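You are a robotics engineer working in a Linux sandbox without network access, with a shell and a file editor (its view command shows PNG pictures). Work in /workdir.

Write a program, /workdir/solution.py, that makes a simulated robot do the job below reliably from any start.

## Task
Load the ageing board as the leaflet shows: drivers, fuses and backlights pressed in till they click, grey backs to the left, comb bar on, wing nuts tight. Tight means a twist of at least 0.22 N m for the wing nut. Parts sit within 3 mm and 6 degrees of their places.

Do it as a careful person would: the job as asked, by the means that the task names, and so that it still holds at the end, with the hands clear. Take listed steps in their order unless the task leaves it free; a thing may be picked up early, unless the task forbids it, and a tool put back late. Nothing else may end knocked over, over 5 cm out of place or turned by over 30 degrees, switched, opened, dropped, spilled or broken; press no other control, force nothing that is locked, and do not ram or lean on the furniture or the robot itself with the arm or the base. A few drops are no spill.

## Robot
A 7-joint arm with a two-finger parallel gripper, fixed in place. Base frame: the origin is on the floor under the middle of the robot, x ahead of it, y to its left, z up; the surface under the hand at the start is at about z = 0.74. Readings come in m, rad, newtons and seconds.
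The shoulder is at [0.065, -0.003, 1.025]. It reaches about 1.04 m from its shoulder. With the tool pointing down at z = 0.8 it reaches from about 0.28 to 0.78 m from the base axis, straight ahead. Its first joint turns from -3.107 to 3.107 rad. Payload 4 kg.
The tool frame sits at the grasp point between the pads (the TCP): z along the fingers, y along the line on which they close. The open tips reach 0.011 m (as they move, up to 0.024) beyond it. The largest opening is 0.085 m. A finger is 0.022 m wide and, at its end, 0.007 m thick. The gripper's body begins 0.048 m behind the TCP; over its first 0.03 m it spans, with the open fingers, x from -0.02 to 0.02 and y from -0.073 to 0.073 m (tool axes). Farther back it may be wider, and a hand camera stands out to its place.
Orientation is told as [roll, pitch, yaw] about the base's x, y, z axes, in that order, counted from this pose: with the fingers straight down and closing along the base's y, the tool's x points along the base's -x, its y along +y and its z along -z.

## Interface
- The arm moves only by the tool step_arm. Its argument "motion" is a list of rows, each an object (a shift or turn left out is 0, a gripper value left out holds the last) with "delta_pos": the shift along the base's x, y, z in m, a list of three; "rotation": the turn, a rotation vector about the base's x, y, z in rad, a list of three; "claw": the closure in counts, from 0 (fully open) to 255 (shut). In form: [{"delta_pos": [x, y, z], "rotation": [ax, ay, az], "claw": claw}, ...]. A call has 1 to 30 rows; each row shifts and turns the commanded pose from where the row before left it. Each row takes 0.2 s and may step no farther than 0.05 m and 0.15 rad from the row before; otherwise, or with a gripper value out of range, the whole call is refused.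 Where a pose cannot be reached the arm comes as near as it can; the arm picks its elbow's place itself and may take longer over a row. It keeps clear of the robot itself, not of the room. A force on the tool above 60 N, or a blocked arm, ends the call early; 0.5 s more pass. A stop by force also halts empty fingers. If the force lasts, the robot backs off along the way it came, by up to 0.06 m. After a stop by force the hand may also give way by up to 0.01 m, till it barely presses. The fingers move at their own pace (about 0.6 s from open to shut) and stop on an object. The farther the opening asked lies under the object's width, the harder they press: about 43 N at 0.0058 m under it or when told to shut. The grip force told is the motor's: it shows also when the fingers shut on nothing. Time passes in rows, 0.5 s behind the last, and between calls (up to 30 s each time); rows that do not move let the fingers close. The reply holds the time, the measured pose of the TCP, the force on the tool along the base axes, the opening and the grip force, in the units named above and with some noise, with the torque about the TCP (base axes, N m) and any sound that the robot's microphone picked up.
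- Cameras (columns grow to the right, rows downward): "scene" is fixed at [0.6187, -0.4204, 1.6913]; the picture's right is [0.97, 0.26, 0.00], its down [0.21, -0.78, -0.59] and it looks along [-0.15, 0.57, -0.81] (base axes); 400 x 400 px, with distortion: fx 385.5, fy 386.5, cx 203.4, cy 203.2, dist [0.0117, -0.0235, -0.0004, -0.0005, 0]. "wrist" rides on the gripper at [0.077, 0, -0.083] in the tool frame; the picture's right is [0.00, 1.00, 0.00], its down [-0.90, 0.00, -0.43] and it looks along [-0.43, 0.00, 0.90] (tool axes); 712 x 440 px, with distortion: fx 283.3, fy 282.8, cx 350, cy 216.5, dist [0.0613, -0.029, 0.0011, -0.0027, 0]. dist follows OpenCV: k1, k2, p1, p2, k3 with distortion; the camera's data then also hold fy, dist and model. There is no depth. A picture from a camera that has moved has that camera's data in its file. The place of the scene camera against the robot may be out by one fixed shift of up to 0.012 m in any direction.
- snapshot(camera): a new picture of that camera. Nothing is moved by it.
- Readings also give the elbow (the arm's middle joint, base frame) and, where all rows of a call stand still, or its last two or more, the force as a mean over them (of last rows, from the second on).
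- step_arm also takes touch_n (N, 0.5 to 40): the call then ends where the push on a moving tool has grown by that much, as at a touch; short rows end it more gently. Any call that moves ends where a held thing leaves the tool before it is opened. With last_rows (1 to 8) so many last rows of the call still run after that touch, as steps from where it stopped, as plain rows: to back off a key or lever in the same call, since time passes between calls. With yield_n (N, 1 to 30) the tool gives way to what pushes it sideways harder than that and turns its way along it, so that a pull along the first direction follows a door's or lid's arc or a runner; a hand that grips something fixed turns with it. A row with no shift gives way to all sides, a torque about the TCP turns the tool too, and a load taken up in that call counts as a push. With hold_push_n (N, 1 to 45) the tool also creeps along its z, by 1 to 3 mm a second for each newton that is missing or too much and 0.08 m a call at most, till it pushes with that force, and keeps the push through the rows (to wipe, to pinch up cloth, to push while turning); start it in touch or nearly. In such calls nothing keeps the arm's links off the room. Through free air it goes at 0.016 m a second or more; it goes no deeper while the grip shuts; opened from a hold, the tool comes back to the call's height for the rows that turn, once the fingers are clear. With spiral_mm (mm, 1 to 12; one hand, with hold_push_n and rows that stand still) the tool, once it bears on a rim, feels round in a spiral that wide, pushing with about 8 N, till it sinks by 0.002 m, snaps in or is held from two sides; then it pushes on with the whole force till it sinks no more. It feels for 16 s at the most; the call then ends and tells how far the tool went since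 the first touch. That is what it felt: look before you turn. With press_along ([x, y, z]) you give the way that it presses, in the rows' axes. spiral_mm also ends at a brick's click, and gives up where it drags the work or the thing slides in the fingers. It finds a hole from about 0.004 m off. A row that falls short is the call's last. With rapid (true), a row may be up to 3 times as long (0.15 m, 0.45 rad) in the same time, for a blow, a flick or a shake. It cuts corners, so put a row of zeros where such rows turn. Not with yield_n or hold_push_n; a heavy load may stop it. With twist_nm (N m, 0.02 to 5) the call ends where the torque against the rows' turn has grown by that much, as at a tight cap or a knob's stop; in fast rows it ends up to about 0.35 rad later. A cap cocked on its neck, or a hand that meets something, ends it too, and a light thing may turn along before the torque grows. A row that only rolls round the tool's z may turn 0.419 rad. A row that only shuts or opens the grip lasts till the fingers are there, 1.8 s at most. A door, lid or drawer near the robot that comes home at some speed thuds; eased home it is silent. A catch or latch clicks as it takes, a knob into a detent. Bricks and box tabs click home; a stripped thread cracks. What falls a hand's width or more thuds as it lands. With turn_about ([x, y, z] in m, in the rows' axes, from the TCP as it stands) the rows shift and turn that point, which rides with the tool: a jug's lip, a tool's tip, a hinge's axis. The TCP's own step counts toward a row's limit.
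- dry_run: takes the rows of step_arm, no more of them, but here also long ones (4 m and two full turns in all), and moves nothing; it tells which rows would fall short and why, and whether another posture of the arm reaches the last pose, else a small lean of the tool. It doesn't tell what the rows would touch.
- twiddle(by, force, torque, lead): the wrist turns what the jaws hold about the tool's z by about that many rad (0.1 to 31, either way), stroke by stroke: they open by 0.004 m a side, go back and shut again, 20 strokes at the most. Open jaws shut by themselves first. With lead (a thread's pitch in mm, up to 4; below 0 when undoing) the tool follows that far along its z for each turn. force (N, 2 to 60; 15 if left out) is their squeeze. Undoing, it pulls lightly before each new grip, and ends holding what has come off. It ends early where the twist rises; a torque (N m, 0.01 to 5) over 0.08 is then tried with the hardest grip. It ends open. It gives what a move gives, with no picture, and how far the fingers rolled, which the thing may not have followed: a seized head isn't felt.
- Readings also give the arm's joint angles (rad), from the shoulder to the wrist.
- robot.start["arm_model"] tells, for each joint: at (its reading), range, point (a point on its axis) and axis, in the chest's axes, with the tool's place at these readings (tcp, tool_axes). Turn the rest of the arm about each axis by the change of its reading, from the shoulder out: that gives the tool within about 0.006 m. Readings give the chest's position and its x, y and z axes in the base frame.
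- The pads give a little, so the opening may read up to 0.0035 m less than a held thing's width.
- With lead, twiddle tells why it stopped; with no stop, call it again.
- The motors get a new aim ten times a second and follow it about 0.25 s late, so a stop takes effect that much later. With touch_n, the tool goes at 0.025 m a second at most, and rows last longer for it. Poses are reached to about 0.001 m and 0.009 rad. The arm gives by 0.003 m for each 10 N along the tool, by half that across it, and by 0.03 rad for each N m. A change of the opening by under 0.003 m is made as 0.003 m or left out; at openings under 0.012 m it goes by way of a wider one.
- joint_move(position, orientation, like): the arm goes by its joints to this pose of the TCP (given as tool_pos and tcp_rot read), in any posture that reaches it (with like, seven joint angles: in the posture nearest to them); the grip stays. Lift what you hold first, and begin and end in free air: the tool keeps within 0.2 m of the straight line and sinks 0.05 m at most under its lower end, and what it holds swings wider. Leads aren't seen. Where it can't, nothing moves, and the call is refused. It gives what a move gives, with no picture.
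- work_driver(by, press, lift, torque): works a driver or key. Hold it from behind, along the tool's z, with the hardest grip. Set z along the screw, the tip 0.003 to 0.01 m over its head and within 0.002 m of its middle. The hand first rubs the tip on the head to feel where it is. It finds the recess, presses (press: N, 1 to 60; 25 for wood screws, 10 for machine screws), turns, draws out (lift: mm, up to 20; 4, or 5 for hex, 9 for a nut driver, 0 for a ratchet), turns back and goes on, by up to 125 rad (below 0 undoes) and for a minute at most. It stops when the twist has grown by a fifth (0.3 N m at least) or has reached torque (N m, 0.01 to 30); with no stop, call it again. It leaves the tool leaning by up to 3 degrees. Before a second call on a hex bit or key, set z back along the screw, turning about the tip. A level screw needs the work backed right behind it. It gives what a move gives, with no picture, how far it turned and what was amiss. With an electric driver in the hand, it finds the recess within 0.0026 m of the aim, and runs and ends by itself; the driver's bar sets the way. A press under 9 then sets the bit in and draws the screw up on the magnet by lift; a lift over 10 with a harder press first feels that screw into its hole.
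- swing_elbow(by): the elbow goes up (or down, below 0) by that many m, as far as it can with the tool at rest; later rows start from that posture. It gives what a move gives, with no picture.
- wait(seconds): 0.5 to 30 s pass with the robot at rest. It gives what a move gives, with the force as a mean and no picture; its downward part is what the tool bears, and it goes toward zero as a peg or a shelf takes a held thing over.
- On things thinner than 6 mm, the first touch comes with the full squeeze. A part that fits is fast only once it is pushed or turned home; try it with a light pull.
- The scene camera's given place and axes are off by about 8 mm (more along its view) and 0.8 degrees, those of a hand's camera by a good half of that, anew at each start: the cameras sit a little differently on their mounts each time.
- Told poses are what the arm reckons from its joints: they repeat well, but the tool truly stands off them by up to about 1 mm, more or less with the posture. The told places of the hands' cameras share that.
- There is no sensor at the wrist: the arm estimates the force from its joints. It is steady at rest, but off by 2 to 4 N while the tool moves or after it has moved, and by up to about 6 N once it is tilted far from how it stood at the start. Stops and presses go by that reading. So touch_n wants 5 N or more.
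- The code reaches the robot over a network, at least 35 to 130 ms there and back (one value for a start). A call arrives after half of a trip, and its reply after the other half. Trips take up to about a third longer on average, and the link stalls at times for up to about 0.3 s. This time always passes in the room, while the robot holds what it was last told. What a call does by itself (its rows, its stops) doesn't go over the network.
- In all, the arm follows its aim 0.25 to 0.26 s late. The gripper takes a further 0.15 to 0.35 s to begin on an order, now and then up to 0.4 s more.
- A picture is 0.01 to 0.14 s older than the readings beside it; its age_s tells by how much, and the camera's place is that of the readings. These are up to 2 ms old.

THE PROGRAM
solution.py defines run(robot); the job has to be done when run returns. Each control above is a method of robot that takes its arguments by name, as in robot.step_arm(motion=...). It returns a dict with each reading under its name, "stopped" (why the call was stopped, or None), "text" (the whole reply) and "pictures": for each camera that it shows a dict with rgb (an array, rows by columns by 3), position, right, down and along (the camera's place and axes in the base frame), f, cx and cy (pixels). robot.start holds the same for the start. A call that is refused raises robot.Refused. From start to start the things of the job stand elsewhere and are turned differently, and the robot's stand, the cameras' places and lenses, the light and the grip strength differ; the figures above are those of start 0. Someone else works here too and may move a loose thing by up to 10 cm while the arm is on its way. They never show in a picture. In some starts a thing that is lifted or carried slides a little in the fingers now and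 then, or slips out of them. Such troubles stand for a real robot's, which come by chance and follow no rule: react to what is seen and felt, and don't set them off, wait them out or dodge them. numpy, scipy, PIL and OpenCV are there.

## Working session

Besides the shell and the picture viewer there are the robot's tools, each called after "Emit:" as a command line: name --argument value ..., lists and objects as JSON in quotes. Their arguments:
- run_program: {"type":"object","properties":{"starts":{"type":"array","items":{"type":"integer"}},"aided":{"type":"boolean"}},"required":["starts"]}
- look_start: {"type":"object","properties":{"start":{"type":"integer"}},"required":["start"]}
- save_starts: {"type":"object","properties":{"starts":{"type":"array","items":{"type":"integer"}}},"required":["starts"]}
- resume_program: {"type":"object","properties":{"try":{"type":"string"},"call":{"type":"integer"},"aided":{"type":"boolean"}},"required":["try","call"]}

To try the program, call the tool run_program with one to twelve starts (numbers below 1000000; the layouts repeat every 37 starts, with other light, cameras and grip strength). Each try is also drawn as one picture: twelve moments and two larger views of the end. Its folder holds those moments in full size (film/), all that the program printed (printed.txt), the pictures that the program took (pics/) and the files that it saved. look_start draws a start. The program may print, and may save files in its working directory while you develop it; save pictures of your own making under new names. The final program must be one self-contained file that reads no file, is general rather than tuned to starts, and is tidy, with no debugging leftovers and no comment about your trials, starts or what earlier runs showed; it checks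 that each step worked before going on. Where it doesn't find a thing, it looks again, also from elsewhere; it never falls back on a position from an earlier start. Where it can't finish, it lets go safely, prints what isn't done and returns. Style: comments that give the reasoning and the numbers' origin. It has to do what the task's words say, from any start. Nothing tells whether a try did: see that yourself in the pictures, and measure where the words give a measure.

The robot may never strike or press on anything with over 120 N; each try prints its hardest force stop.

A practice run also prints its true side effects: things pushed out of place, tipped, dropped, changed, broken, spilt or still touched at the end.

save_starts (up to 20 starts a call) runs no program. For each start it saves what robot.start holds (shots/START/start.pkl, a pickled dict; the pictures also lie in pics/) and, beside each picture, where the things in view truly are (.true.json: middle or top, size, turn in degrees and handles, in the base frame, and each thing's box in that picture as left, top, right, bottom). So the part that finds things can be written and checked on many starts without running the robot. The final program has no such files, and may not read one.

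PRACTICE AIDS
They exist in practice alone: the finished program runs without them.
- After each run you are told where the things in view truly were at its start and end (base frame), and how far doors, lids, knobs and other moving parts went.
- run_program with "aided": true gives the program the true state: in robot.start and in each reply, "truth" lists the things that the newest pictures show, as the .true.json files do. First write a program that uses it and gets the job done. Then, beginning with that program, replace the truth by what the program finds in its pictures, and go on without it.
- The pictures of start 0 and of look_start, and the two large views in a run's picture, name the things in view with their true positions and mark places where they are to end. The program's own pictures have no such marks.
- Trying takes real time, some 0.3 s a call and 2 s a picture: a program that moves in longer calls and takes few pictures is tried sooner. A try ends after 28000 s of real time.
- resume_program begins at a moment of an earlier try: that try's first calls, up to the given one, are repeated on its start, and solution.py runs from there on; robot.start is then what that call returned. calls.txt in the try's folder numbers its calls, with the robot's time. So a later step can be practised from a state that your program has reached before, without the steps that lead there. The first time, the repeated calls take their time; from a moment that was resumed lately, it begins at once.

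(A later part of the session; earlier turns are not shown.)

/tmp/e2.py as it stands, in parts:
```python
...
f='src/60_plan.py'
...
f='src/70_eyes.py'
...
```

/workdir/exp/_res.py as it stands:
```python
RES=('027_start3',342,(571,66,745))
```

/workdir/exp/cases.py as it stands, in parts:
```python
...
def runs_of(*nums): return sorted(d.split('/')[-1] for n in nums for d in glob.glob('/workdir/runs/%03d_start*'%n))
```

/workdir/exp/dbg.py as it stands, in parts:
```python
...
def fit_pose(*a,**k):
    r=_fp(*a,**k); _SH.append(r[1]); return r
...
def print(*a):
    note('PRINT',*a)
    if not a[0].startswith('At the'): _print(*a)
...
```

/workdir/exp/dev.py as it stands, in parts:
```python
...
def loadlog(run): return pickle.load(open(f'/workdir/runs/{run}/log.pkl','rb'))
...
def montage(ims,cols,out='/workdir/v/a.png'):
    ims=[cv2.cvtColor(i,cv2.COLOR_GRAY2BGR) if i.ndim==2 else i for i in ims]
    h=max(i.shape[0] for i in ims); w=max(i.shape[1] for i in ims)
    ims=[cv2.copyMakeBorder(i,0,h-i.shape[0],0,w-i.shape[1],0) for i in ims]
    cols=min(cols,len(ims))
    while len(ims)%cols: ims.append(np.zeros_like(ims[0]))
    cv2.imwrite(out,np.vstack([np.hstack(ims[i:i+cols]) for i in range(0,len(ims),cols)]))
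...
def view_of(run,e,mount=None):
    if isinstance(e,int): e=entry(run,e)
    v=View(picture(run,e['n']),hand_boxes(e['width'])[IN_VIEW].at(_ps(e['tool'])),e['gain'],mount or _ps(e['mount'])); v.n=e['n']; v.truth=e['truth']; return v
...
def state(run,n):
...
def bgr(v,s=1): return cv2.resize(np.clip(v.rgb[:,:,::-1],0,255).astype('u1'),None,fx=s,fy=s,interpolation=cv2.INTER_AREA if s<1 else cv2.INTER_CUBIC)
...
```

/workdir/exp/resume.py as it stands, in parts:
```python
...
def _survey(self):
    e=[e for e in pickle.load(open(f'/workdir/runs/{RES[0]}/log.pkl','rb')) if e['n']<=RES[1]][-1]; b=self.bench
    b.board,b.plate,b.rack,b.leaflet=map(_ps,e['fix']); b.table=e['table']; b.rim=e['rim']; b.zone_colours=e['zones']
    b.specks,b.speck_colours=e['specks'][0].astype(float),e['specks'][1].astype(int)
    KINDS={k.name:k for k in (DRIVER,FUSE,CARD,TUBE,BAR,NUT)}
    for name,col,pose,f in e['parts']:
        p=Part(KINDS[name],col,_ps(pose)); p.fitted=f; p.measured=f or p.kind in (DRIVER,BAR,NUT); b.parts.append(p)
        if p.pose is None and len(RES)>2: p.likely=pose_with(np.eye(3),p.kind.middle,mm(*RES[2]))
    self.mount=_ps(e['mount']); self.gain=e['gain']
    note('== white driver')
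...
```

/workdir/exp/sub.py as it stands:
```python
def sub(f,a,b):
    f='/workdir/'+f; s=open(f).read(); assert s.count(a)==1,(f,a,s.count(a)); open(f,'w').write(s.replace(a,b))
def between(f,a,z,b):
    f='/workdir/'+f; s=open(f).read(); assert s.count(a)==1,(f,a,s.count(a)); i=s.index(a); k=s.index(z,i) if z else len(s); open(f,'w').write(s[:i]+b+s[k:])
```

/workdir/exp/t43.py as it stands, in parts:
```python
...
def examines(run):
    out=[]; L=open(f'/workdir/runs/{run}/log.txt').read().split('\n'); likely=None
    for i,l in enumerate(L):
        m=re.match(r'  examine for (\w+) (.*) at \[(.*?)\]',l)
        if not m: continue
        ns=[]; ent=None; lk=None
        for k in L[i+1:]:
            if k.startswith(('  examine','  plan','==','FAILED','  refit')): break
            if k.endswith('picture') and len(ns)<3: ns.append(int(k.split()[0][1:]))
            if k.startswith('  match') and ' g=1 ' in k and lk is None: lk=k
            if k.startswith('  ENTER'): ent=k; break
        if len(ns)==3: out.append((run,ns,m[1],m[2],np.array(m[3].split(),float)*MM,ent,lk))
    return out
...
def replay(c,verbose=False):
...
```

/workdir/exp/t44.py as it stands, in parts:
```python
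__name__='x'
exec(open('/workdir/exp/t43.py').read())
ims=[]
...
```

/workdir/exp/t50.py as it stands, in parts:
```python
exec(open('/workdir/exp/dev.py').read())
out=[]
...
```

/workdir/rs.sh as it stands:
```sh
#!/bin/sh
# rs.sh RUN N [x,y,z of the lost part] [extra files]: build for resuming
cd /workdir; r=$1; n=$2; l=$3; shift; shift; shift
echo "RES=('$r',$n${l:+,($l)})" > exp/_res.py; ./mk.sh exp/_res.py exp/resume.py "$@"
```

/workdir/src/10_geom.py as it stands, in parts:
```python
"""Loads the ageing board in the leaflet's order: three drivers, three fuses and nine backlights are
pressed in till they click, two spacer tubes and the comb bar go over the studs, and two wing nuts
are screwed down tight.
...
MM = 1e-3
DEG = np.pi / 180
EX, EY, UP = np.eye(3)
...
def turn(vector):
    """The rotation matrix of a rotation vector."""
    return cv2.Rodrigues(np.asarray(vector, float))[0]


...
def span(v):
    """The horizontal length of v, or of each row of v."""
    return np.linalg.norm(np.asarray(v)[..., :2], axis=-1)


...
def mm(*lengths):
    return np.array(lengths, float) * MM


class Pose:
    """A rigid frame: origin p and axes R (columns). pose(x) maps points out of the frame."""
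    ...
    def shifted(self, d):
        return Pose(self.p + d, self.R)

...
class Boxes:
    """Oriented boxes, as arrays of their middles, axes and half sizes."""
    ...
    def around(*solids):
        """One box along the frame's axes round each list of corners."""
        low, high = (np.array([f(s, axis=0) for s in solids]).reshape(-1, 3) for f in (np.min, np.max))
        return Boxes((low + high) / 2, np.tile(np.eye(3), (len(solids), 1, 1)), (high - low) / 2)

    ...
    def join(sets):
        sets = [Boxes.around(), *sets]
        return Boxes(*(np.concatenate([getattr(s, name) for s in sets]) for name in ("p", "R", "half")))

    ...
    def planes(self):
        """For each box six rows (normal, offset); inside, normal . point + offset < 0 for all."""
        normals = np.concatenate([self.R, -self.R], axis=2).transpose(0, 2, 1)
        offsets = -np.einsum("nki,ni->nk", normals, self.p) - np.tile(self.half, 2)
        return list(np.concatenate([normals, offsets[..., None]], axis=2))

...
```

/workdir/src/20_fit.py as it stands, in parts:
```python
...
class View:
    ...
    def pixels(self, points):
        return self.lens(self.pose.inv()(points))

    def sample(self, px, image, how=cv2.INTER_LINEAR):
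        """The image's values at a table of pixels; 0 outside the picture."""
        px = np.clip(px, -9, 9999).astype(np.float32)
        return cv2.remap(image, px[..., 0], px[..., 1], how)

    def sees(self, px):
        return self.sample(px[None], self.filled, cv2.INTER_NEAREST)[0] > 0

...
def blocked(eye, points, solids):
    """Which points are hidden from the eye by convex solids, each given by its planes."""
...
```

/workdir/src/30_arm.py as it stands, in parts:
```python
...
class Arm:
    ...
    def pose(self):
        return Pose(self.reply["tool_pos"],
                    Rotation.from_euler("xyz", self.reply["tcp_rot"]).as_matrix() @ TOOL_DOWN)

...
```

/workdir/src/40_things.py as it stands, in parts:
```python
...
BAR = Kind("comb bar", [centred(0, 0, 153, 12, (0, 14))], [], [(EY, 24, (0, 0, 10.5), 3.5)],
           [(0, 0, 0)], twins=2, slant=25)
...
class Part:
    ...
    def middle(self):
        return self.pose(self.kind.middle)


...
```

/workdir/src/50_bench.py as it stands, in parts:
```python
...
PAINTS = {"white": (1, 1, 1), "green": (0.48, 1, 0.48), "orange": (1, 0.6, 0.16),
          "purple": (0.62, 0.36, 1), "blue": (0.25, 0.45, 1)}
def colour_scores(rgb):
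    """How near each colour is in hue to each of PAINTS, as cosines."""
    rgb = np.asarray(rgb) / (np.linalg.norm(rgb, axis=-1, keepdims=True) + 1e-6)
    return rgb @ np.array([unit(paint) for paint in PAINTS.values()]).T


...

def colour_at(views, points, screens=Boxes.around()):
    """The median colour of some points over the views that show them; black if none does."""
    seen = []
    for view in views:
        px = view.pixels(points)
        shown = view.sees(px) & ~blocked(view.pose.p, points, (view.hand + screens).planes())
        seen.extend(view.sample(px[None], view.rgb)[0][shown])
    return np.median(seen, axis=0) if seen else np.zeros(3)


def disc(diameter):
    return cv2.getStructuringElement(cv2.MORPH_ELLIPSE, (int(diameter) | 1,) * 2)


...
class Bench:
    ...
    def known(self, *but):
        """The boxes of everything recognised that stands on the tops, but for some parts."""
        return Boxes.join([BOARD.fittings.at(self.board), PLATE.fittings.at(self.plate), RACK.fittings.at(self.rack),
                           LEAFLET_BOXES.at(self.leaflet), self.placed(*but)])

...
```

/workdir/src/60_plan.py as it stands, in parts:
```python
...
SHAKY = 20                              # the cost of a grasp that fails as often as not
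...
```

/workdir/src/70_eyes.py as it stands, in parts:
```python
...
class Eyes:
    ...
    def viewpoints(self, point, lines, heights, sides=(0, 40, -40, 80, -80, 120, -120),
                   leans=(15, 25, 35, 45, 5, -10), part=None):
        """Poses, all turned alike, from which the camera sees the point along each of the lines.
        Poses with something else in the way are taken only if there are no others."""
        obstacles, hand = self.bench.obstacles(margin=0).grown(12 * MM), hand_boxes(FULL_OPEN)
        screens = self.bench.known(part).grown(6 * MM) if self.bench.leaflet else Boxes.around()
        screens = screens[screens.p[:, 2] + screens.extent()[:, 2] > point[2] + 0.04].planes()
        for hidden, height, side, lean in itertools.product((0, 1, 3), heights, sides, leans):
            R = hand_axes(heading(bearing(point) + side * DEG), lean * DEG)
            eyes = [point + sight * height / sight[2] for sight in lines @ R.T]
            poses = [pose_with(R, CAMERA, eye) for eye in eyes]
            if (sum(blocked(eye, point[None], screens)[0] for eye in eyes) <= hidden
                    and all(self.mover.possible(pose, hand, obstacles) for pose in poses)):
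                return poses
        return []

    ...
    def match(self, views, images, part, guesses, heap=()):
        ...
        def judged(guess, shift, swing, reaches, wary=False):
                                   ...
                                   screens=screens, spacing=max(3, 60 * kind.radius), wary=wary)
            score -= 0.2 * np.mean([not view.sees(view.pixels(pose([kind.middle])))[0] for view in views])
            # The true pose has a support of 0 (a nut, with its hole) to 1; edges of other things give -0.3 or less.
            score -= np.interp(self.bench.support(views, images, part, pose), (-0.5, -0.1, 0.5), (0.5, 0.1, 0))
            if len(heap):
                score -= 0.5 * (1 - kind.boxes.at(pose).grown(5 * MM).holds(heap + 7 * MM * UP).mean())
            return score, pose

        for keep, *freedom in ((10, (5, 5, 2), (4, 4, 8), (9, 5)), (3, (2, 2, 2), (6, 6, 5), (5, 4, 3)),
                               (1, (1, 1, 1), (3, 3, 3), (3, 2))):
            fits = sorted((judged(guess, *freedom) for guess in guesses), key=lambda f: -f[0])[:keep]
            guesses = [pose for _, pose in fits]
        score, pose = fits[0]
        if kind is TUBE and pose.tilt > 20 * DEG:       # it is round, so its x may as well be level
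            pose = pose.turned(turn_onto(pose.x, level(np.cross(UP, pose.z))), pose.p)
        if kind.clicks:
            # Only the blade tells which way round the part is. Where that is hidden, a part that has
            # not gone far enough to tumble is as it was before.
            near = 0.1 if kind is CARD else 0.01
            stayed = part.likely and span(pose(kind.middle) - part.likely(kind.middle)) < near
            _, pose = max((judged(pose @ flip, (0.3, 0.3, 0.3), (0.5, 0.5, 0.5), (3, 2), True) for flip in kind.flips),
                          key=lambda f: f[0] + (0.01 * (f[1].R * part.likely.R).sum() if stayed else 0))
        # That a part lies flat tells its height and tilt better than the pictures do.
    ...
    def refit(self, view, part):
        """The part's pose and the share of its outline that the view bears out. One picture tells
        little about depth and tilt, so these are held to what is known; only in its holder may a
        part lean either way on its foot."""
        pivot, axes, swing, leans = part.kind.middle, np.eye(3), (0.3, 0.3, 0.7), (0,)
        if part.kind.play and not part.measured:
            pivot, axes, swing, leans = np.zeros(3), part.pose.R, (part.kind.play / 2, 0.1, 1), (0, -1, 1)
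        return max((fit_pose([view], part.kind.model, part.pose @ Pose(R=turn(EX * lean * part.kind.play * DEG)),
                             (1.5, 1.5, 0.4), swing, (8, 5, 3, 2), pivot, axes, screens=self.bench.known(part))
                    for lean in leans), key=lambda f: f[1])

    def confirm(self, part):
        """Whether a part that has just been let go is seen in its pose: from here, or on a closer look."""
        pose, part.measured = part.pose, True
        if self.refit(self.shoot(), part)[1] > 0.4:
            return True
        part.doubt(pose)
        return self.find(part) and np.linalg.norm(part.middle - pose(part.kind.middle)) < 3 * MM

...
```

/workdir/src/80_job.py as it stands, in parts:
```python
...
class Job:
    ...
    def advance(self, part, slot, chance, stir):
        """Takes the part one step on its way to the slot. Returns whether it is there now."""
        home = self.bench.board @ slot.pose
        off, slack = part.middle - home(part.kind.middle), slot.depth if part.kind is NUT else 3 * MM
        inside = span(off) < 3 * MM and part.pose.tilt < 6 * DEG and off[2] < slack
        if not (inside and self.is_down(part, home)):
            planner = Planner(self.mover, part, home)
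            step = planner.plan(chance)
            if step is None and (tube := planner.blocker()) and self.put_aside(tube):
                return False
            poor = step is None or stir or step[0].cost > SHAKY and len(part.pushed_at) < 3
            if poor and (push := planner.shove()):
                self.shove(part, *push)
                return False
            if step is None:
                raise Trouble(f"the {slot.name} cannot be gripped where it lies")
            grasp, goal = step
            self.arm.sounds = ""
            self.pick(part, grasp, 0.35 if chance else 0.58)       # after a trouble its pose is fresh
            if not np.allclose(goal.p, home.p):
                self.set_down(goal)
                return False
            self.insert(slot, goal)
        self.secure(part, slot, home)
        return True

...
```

```bash
cd /workdir && cat > /tmp/e.py <<'EOF'
exec(open('/workdir/exp/sub.py').read())
B='src/50_bench.py'; E='src/70_eyes.py'
between(B,'def colour_at(','def disc(','''def colours_at(views, points, screens):
    """For each view the colours of the points; NaN where it does not show them."""
    colours = []
    for view in views:
        px = view.pixels(points)
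        shown = view.sees(px) & ~blocked(view.pose.p, points, (view.hand + screens).planes())
        colours.append(np.where(shown[:, None], view.sample(px[None], view.rgb)[0], np.nan))
    return np.array(colours)


def colour_at(views, points, screens=Boxes.around()):
    """The median colour of some points over the views that show them; black if none does."""
    colours = colours_at(views, points, screens)
    seen = colours[~np.isnan(colours[..., 0])]
    return np.median(seen, axis=0) if len(seen) else np.zeros(3)


def bar_offset(views, pose, screens):
    """The bar's long edges fit as well at any place along it. Returns how far along its x the pose
    has to go to cover the most that is blue and the least that is not."""
    xs = np.arange(-400, 401)
    colours = colours_at(views, pose(mm(*[(x, y, 7) for y in (-7, 7) for x in xs])), screens).reshape(-1, len(xs), 3)
    blue = colour_scores(colours).argmax(-1) == list(PAINTS).index("blue")
    cover = np.convolve((2 * blue - ~np.isnan(colours[..., 0])).sum(0), np.ones(307), "same")
    return xs[np.argmax(cover - 0.1 * np.abs(xs))] * MM


''')
sub(E,'''        for keep, *freedom in ((10, (5, 5, 2), (4, 4, 8), (9, 5)), (3, (2, 2, 2), (6, 6, 5), (5, 4, 3)),
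                               (1, (1, 1, 1), (3, 3, 3), (3, 2))):
            fits = sorted((judged(guess, *freedom) for guess in guesses), key=lambda f: -f[0])[:keep]
            guesses = [pose for _, pose in fits]
''','''        for keep, *freedom in ((10, (5, 5, 2), (4, 4, 8), (9, 5)), (3, (2, 2, 2), (6, 6, 5), (5, 4, 3)),
                               (1, (1, 1, 1), (3, 3, 3), (3, 2))):
            fits = sorted((judged(guess, *freedom) for guess in guesses), key=lambda f: -f[0])[:keep]
            if kind is BAR and keep > 3:
                fits = [judged(pose.shifted(pose.x * bar_offset(views, pose, screens)), *freedom) for _, pose in fits]
            guesses = [pose for _, pose in fits]
''')
sub(E,'''        pivot, axes, swing, leans = part.kind.middle, np.eye(3), (0.3, 0.3, 0.7), (0,)
        if part.kind.play''','''        screens = self.bench.known(part)
        if part.kind is BAR and abs(bar_offset([view], part.pose, screens)) > 6 * MM:
            return part.pose, 0.0
        pivot, axes, swing, leans = part.kind.middle, np.eye(3), (0.3, 0.3, 0.7), (0,)
        if part.kind.play''')
sub(E,'pivot, axes, screens=self.bench.known(part))','pivot, axes, screens=screens)')
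sub('exp/resume.py',"b.rim=e['rim']","b.rim=ConvexHull(e['rim'])")
EOF
python /tmp/e.py; cat exp/dev.py; cat > exp/t51.py <<'EOF'
# bar: replay all examines and refits of the bar
__name__='x'
exec(open('/workdir/exp/t43.py').read())
for run in runs_of(*map(int,sys.argv[1:])):
    out=[]
    for c in [c for c in examines(run) if c[3]=='comb bar'][:5]:
        out.append(replay(c).split('|')[1].replace('comb bar',''))
    offs=[]
    for n in re.findall(r'refit #(\d+) comb',open(f'/workdir/runs/{run}/log.txt').read())[:5]:
        j=state(run,int(n)); p=[p for p in j.bench.parts if p.kind is BAR][0]
        offs.append(round(bar_offset([view_of(run,int(n))],p.pose,j.bench.known(p))/MM))
    print(run,'|'.join(out),offs,flush=True)
EOF
python exp/t51.py 36 38
```

```text
import pickle,glob,sys,time
for f in sorted(glob.glob('/workdir/src/*.py')): exec(compile(open(f).read(),f,'exec'))
np.set_printoptions(suppress=True,linewidth=170,precision=3)
@functools.lru_cache(None)
def loadlog(run): return pickle.load(open(f'/workdir/runs/{run}/log.pkl','rb'))
def rpose(r): return Pose(r['tool_pos'],Rotation.from_euler('xyz',r['tcp_rot']).as_matrix()@TOOL_DOWN)
def mkview(l,gain=1,mount=Pose()): return View(l[1],hand_boxes(l[2]['width'])[IN_VIEW].at(rpose(l[2])),gain,mount)
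def draw(view,model,pose,s=2,crop=None,col=(0,0,255),im=None,screens=Boxes.around(),mid=None):
    if im is None: im=cv2.resize(np.clip(view.rgb[:,:,::-1],0,255).astype('u1'),None,fx=s,fy=s,interpolation=cv2.INTER_CUBIC)
    pts,*_=model.outline(view,pose,screens,1.0)
    for p in view.pixels(pose(pts)):
        q=np.rint((p+0.5)*s-0.5).astype(int)
        if 0<=q[0]<im.shape[1] and 0<=q[1]<im.shape[0]: im[q[1],q[0]]=col
    if crop:
        c=(view.pixels(pose(model.start.mean(0) if mid is None else mid))*s).astype(int); im=cv2.copyMakeBorder(im,crop,crop,crop,crop,0)
        c=np.clip(c,0,[im.shape[1]-2*crop,im.shape[0]-2*crop]); im=im[c[1]:c[1]+2*crop,c[0]:c[0]+2*crop]
    return im
def montage(ims,cols,out='/workdir/v/a.png'):
    ims=[cv2.cvtColor(i,cv2.COLOR_GRAY2BGR) if i.ndim==2 else i for i in ims]
    h=max(i.shape[0] for i in ims); w=max(i.shape[1] for i in ims)
    ims=[cv2.copyMakeBorder(i,0,h-i.shape[0],0,w-i.shape[1],0) for i in ims]
    cols=min(cols,len(ims))
    while len(ims)%cols: ims.append(np.zeros_like(ims[0]))
    cv2.imwrite(out,np.vstack([np.hstack(ims[i:i+cols]) for i in range(0,len(ims),cols)]))
def pp(P): return '%s %s'%(np.round(P.p*1e3,1),np.round(Rotation.from_matrix(P.R).as_euler('ZYX',degrees=True),1))
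import warnings; warnings.filterwarnings('ignore',message='Gimbal')
import json
from PIL import Image
KINDS={k.name:k for k in (DRIVER,FUSE,CARD,TUBE,BAR,NUT)}
def _ps(o): return None if o is None else Pose(o[1],o[2])
def entry(run,n):
    return [e for e in loadlog(run) if e['n']<=n][-1]
@functools.lru_cache(None)
def _pics(run): return [(f[:-5],json.load(open(f))) for f in sorted(glob.glob(f'/workdir/runs/{run}/pics/*_wrist.json'),key=lambda f:int(f.split('/')[-1].split('_')[0]))[1:]]
def picture(run,n):
    L=loadlog(run); k=[e['n'] for e in L].index(n); P=_pics(run)
    f,d=P[k] if len(P)==len(L) else min(P,key=lambda p:np.linalg.norm(p[1]['position']-_ps(L[k]['tool'])(CAMERA)))
    assert np.linalg.norm(d['position']-_ps(L[k]['tool'])(CAMERA))<0.003
    return dict(d,rgb=np.array(Image.open(f+'.png').convert('RGB')))
def view_of(run,e,mount=None):
    if isinstance(e,int): e=entry(run,e)
    v=View(picture(run,e['n']),hand_boxes(e['width'])[IN_VIEW].at(_ps(e['tool'])),e['gain'],mount or _ps(e['mount'])); v.n=e['n']; v.truth=e['truth']; return v
class FakeRobot:
    class Refused(Exception): pass
    def __init__(s,k=0): s.start=pickle.load(open(f'/workdir/shots/{k}/start.pkl','rb'))
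def _rim(r):
    if r is None or hasattr(r,'equations'): return r
    if r.shape[1]==2: return ConvexHull(r)
    P=np.array([np.linalg.solve([a[:2],c[:2]],[-a[2],-c[2]]) for a,c in itertools.combinations(r,2) if abs(np.linalg.det([a[:2],c[:2]]))>1e-9])
    return ConvexHull(P[(P@r[:,:2].T+r[:,2]).max(1)<1e-7])
def state(run,n):
    e=entry(run,n); j=Job(FakeRobot()); b=j.bench
    b.board,b.plate,b.rack,b.leaflet=map(_ps,e['fix']); b.table=e['table']; b.rim=_rim(e['rim']); b.zone_colours=e['zones']
    b.specks,b.speck_colours=e['specks'][0].astype(float),e['specks'][1].astype(int)
    for name,col,pose,fit_ in e['parts']:
        p=Part(KINDS[name],col,_ps(pose)); p.fitted=fit_; b.parts.append(p)
    t=_ps(e['tool']); j.arm.aim=t; j.arm.reply=dict(j.arm.reply,tool_pos=t.p,tcp_rot=Rotation.from_matrix(t.R@TOOL_DOWN).as_euler('xyz'),width=e['width'])
    j.eyes.mount=_ps(e['mount'])
    if e['held']: j.held=_ps(e['held'][1])
    return j
def bgr(v,s=1): return cv2.resize(np.clip(v.rgb[:,:,::-1],0,255).astype('u1'),None,fx=s,fy=s,interpolation=cv2.INTER_AREA if s<1 else cv2.INTER_CUBIC)
exec(open('/workdir/exp/cases.py').read())
036_start148   0.82 same  1s [0, -3]
036_start149   0.74 same  5s [-1, -3]
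036_start150   0.77 same  5s [0, 2]
036_start151   0.86 same  1s [0, -2]
036_start152   0.91 same  1s [-1, -3]
036_start153   0.98 same  1s [0, -2]
036_start154   0.86 same  1s [0, -3]
036_start155   0.92 same  1s [0, -3]
036_start156   0.89 same  1s [-1, -3]
036_start157   0.85 same  1s [0, -3]
036_start158   0.95 same  1s [-1, -2]
036_start159   0.97 same  1s [-1, -2]
038_start161   0.76 same  5s [0, -3]
038_start162   0.96 same  1s [0, 2]
038_start163   0.91 same  1s|  0.98 DIFF [454. 219. 739.] 1s|  0.96 DIFF [560. 298. 872.] 6s|  0.96 DIFF [509. 347. 872.] 5s|  0.95 DIFF [561. 298. 858.] 6s [-1, -28, -34, -19, -26]
038_start164   0.96 same  1s|  0.88 same  1s [0, 2]
038_start165   0.85 same  1s [0, -3]
038_start166   0.92 same  1s [-1, -2]
038_start167   0.97 same  1s [0, -3]
038_start168   0.91 same  1s [0, -3]
038_start169   0.78 DIFF [322. 213. 740.] 5s|  0.88 same  1s [0, -2]
038_start170   0.84 same  1s [-1, -3]
038_start171   0.97 same  1s [0, 4]
```

```bash
cd /workdir && grep -n "ENTER blue\|stage\|drag\|refit.*comb" runs/038_start163/log.txt | cut -c1-150 | sed -n '12,30p'; cat > /tmp/a.py <<'EOF'
exec(open('/workdir/exp/dev.py').read())
run='038_start163'; ns=[e['n'] for e in loadlog(run) if 700<e['n']<900]; print(ns)
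montage([cv2.putText(bgr(view_of(run,n),0.4),str(n),(5,15),0,0.5,(0,0,255)) for n in ns[:30]],5)
EOF
python /tmp/a.py
```

```text
1033:  ENTER blue comb bar [536.3 322.3 855.5] [134.5   4.1  -0.7] (0.0s)
1037:  refit #671 comb bar share 0.79 moved [0.1 0.1 0. ] rot [-0. -0. -0.]  (0.0s)
1116:  ENTER blue comb bar [539.7 325.9 855.5] [137.    4.   -0.5] (0.0s)
1118:  drag ('[499.7 315.5 873.9] [ 15.   0. 180.]', array([116.,  31.,   0.])) (9.3s)
1134:  ENTER blue comb bar [626.4 350.5 739.4] [134.3   0.   -0. ] (0.0s)
1137:  drag ('[501.9 444.8 777.6] [  74.5   -6.  -169.6]', array([ 39., -10.,   0.])) (8.2s)
1154:  ENTER blue comb bar [628.4 349.9 753.4] [ 133.9    0.  -180. ] (0.0s)
1157:  drag ('[518.8 484.2 764.6] [-30.   0. 180.]', array([ 61., -35.,   0.])) (9.4s)
1177:  ENTER blue comb bar [641.6 339.1 739.4] [132.5  -0.    0. ] (0.0s)
1183:  refit #766 comb bar share 1.00 moved [ 0.  -0.2  0.1] rot [-0. -0. -0.]  (0.0s)
1235:  ENTER blue comb bar [535.4 324.  849.4] [134.9  -0.   -0.8] (0.0s)
1239:  refit #803 comb bar share 0.97 moved [0.1 0.  0.2] rot [ 0.1  0.1 -0. ]  (0.0s)
1285:  ENTER blue comb bar [536.9 323.8 848.7] [134.9  -0.1  -0.6] (0.0s)
1289:  refit #835 comb bar share 0.99 moved [ 0.2 -0.   0.2] rot [-0.  -0.  -0.1]  (0.0s)
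1337:  ENTER blue comb bar [536.  324.6 848.6] [134.9  -0.1  -1. ] (0.0s)
1341:  refit #867 comb bar share 0.99 moved [ 0.2 -0.1  0.2] rot [-0.  -0.  -0.1]  (0.0s)
1385:  ENTER blue comb bar [536.5 324.5 848.4] [134.9  -0.1  -1.2] (0.0s)
1389:  refit #898 comb bar share 0.99 moved [-0.  -0.1  0.3] rot [ 0.   0.  -0.1]  (0.0s)
1435:  ENTER blue comb bar [535.9 325.  848.6] [134.9  -0.1  -0.7] (0.0s)
[718, 720, 722, 730, 732, 734, 742, 744, 746, 756, 758, 762, 766, 777, 797, 799, 801, 803, 810, 829, 831, 833, 835, 842, 861, 863, 865, 867, 874, 892, 894, 896, 898]
```

View /workdir/v/a.png

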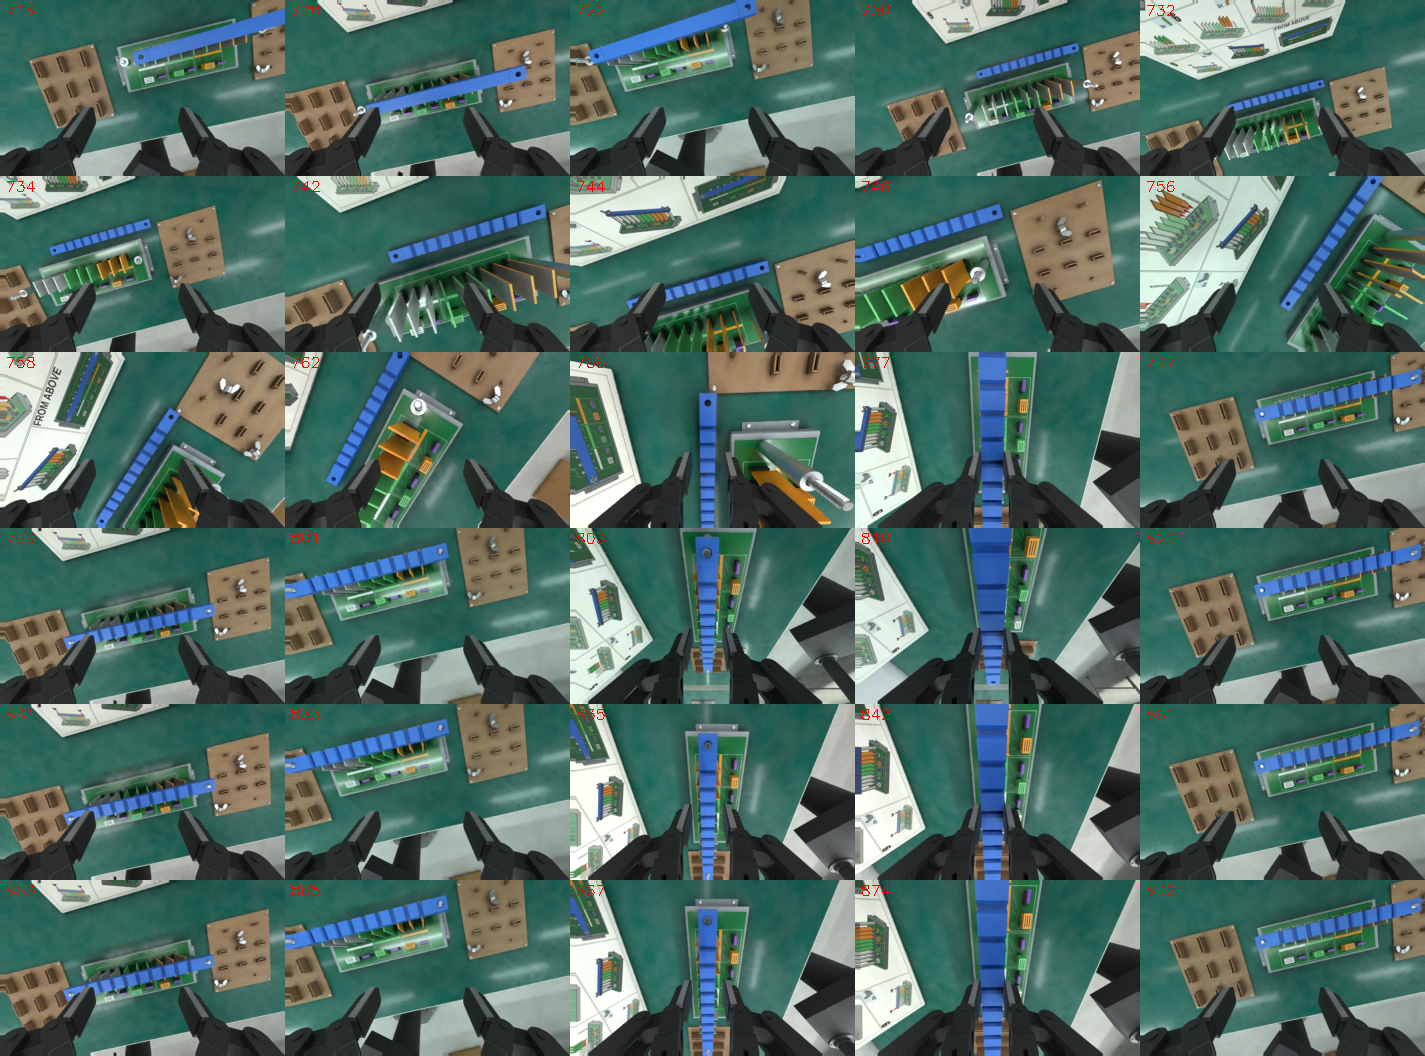

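```bash
cd /workdir && cat > /tmp/e.py <<'EOF'
exec(open('/workdir/exp/sub.py').read())
B='src/50_bench.py'; E='src/70_eyes.py'; J='src/80_job.py'
between(E,'''        screens = self.bench.known(part)
        if part.kind is BAR and abs''','    def confirm(','''        kind, pose, screens = part.kind, part.pose, self.bench.known(part)
        pivot, axes, swing, leans = kind.middle, np.eye(3), (0.3, 0.3, 0.7), (0,)
        if kind is BAR:
            pose = centred_bar([view], pose, screens)
        elif kind.play and not part.measured:
            pivot, axes, swing, leans = np.zeros(3), pose.R, (kind.play / 2, 0.1, 1), (0, -1, 1)
        return max((fit_pose([view], kind.model, pose @ Pose(R=turn(EX * lean * kind.play * DEG)), (1.5, 1.5, 0.4),
                             swing, (8, 5, 3, 2), pivot, axes, screens=screens) for lean in leans), key=lambda f: f[1])

''')
sub(E,'''judged(pose.shifted(pose.x * bar_offset(views, pose, screens)), *freedom)''','''judged(centred_bar(views, pose, screens), *freedom)''')
between(B,'def bar_offset','def disc(','''def centred_bar(views, pose, screens):
    """The bar's long edges fit as well at any place along it, and either way up. So its pose is turned
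    top side up, and slid to where it covers the most that is blue and the least that is not."""
    pose, xs = pose @ BAR.flips[int(pose.z[2] < 0)], np.arange(-400, 401)
    colours = colours_at(views, pose(mm(*[(x, y, 7) for y in (-7, 7) for x in xs])), screens).reshape(-1, len(xs), 3)
    blue, shown = colour_scores(colours).argmax(-1) == list(PAINTS).index("blue"), ~np.isnan(colours[..., 0])
    cover = np.convolve((2 * blue - shown).sum(0), np.abs(xs) * MM < BAR.radius, "same")
    return pose.shifted(pose.x * xs[np.argmax(cover - 0.1 * np.abs(xs))] * MM)


''')
sub(J,'''            poor = step is None or stir or step[0].cost > SHAKY and len(part.pushed_at) < 3
''','''            low = part.middle[2] < self.bench.table + 0.05      # from higher up a push would make it fall
            poor = step is None or low and (stir or step[0].cost > SHAKY and len(part.pushed_at) < 3)
''')
sub('exp/t51.py',"round(bar_offset([view_of(run,int(n))],p.pose,j.bench.known(p))/MM)","round(span(centred_bar([view_of(run,int(n))],p.pose,j.bench.known(p)).p-p.pose.p)/MM)")
EOF
python /tmp/e.py; python exp/t51.py 38 38; sed -n '560,572p' runs/038_start163/calls.txt | cut -c1-100; ./rs.sh 038_start163 513 ""
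```

```text
038_start161   0.76 same  7s [0, 3]
038_start161   0.76 same  7s [0, 3]
038_start162   0.96 same  1s [0, 2]
038_start162   0.96 same  1s [0, 2]
038_start163   0.91 same  1s|  0.98 DIFF [454. 219. 739.] 1s|  0.96 DIFF [561. 297. 858.] 8s|  0.95 DIFF [508. 347. 858.] 7s|  0.95 DIFF [561. 298. 858.] 8s [1, 28, 34, 19, 26]
038_start163   0.91 same  1s|  0.98 DIFF [454. 219. 739.] 1s|  0.96 DIFF [561. 297. 858.] 8s|  0.95 DIFF [508. 347. 858.] 7s|  0.95 DIFF [561. 298. 858.] 8s [1, 28, 34, 19, 26]
038_start164   0.96 same  1s|  0.88 same  1s [0, 2]
038_start164   0.96 same  1s|  0.88 same  1s [0, 2]
038_start165   0.85 same  1s [0, 3]
038_start165   0.85 same  1s [0, 3]
038_start166   0.92 same  1s [1, 2]
038_start166   0.92 same  1s [1, 2]
038_start167   0.97 same  1s [0, 3]
038_start167   0.97 same  1s [0, 3]
038_start168   0.91 same  1s [0, 3]
038_start168   0.91 same  1s [0, 3]
038_start169   0.78 DIFF [322. 213. 740.] 6s|  0.88 same  1s [0, 2]
038_start169   0.78 DIFF [322. 213. 740.] 6s|  0.88 same  1s [0, 2]
038_start170   0.84 same  1s [1, 3]
038_start170   0.84 same  1s [1, 3]
038_start171   0.97 same  1s [0, 4]
038_start171   0.97 same  1s [0, 4]
560 1066.9 s step_arm
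561 1068.4 s step_arm
562 1069.7 s step_arm
563 1071.5 s step_arm
564 1073.4 s step_arm
565 1076.9 s step_arm
566 1077.1 s snapshot
567 1079.6 s step_arm
568 1079.7 s snapshot
569 1082.2 s step_arm
570 1082.4 s snapshot
571 1086.1 s step_arm
572 1089.0 s step_arm
```

```bash
cd /workdir && ls && cat mk.sh rs.sh && wc -l src/*.py
```

```text
__pycache__
dump.py
ev.sh
exp
lg.sh
mk.sh
mv.sh
old
pics
rs.sh
runs
shots
sm.py
solution.py
src
start0
tr.sh
up.py
v
#!/bin/sh
# mk.sh [extra files]: development build with logging
cd /workdir && cat src/*.py exp/dbg.py "$@" > solution.py && python -m pyflakes solution.py 2>/dev/null | head; python -m py_compile solution.py
#!/bin/sh
# rs.sh RUN N [x,y,z of the lost part] [extra files]: build for resuming
cd /workdir; r=$1; n=$2; l=$3; shift; shift; shift
echo "RES=('$r',$n${l:+,($l)})" > exp/_res.py; ./mk.sh exp/_res.py exp/resume.py "$@"
   203 src/10_geom.py
   188 src/20_fit.py
   267 src/30_arm.py
   185 src/40_things.py
   398 src/50_bench.py
   382 src/60_plan.py
   298 src/70_eyes.py
   394 src/80_job.py
  2315 total
```

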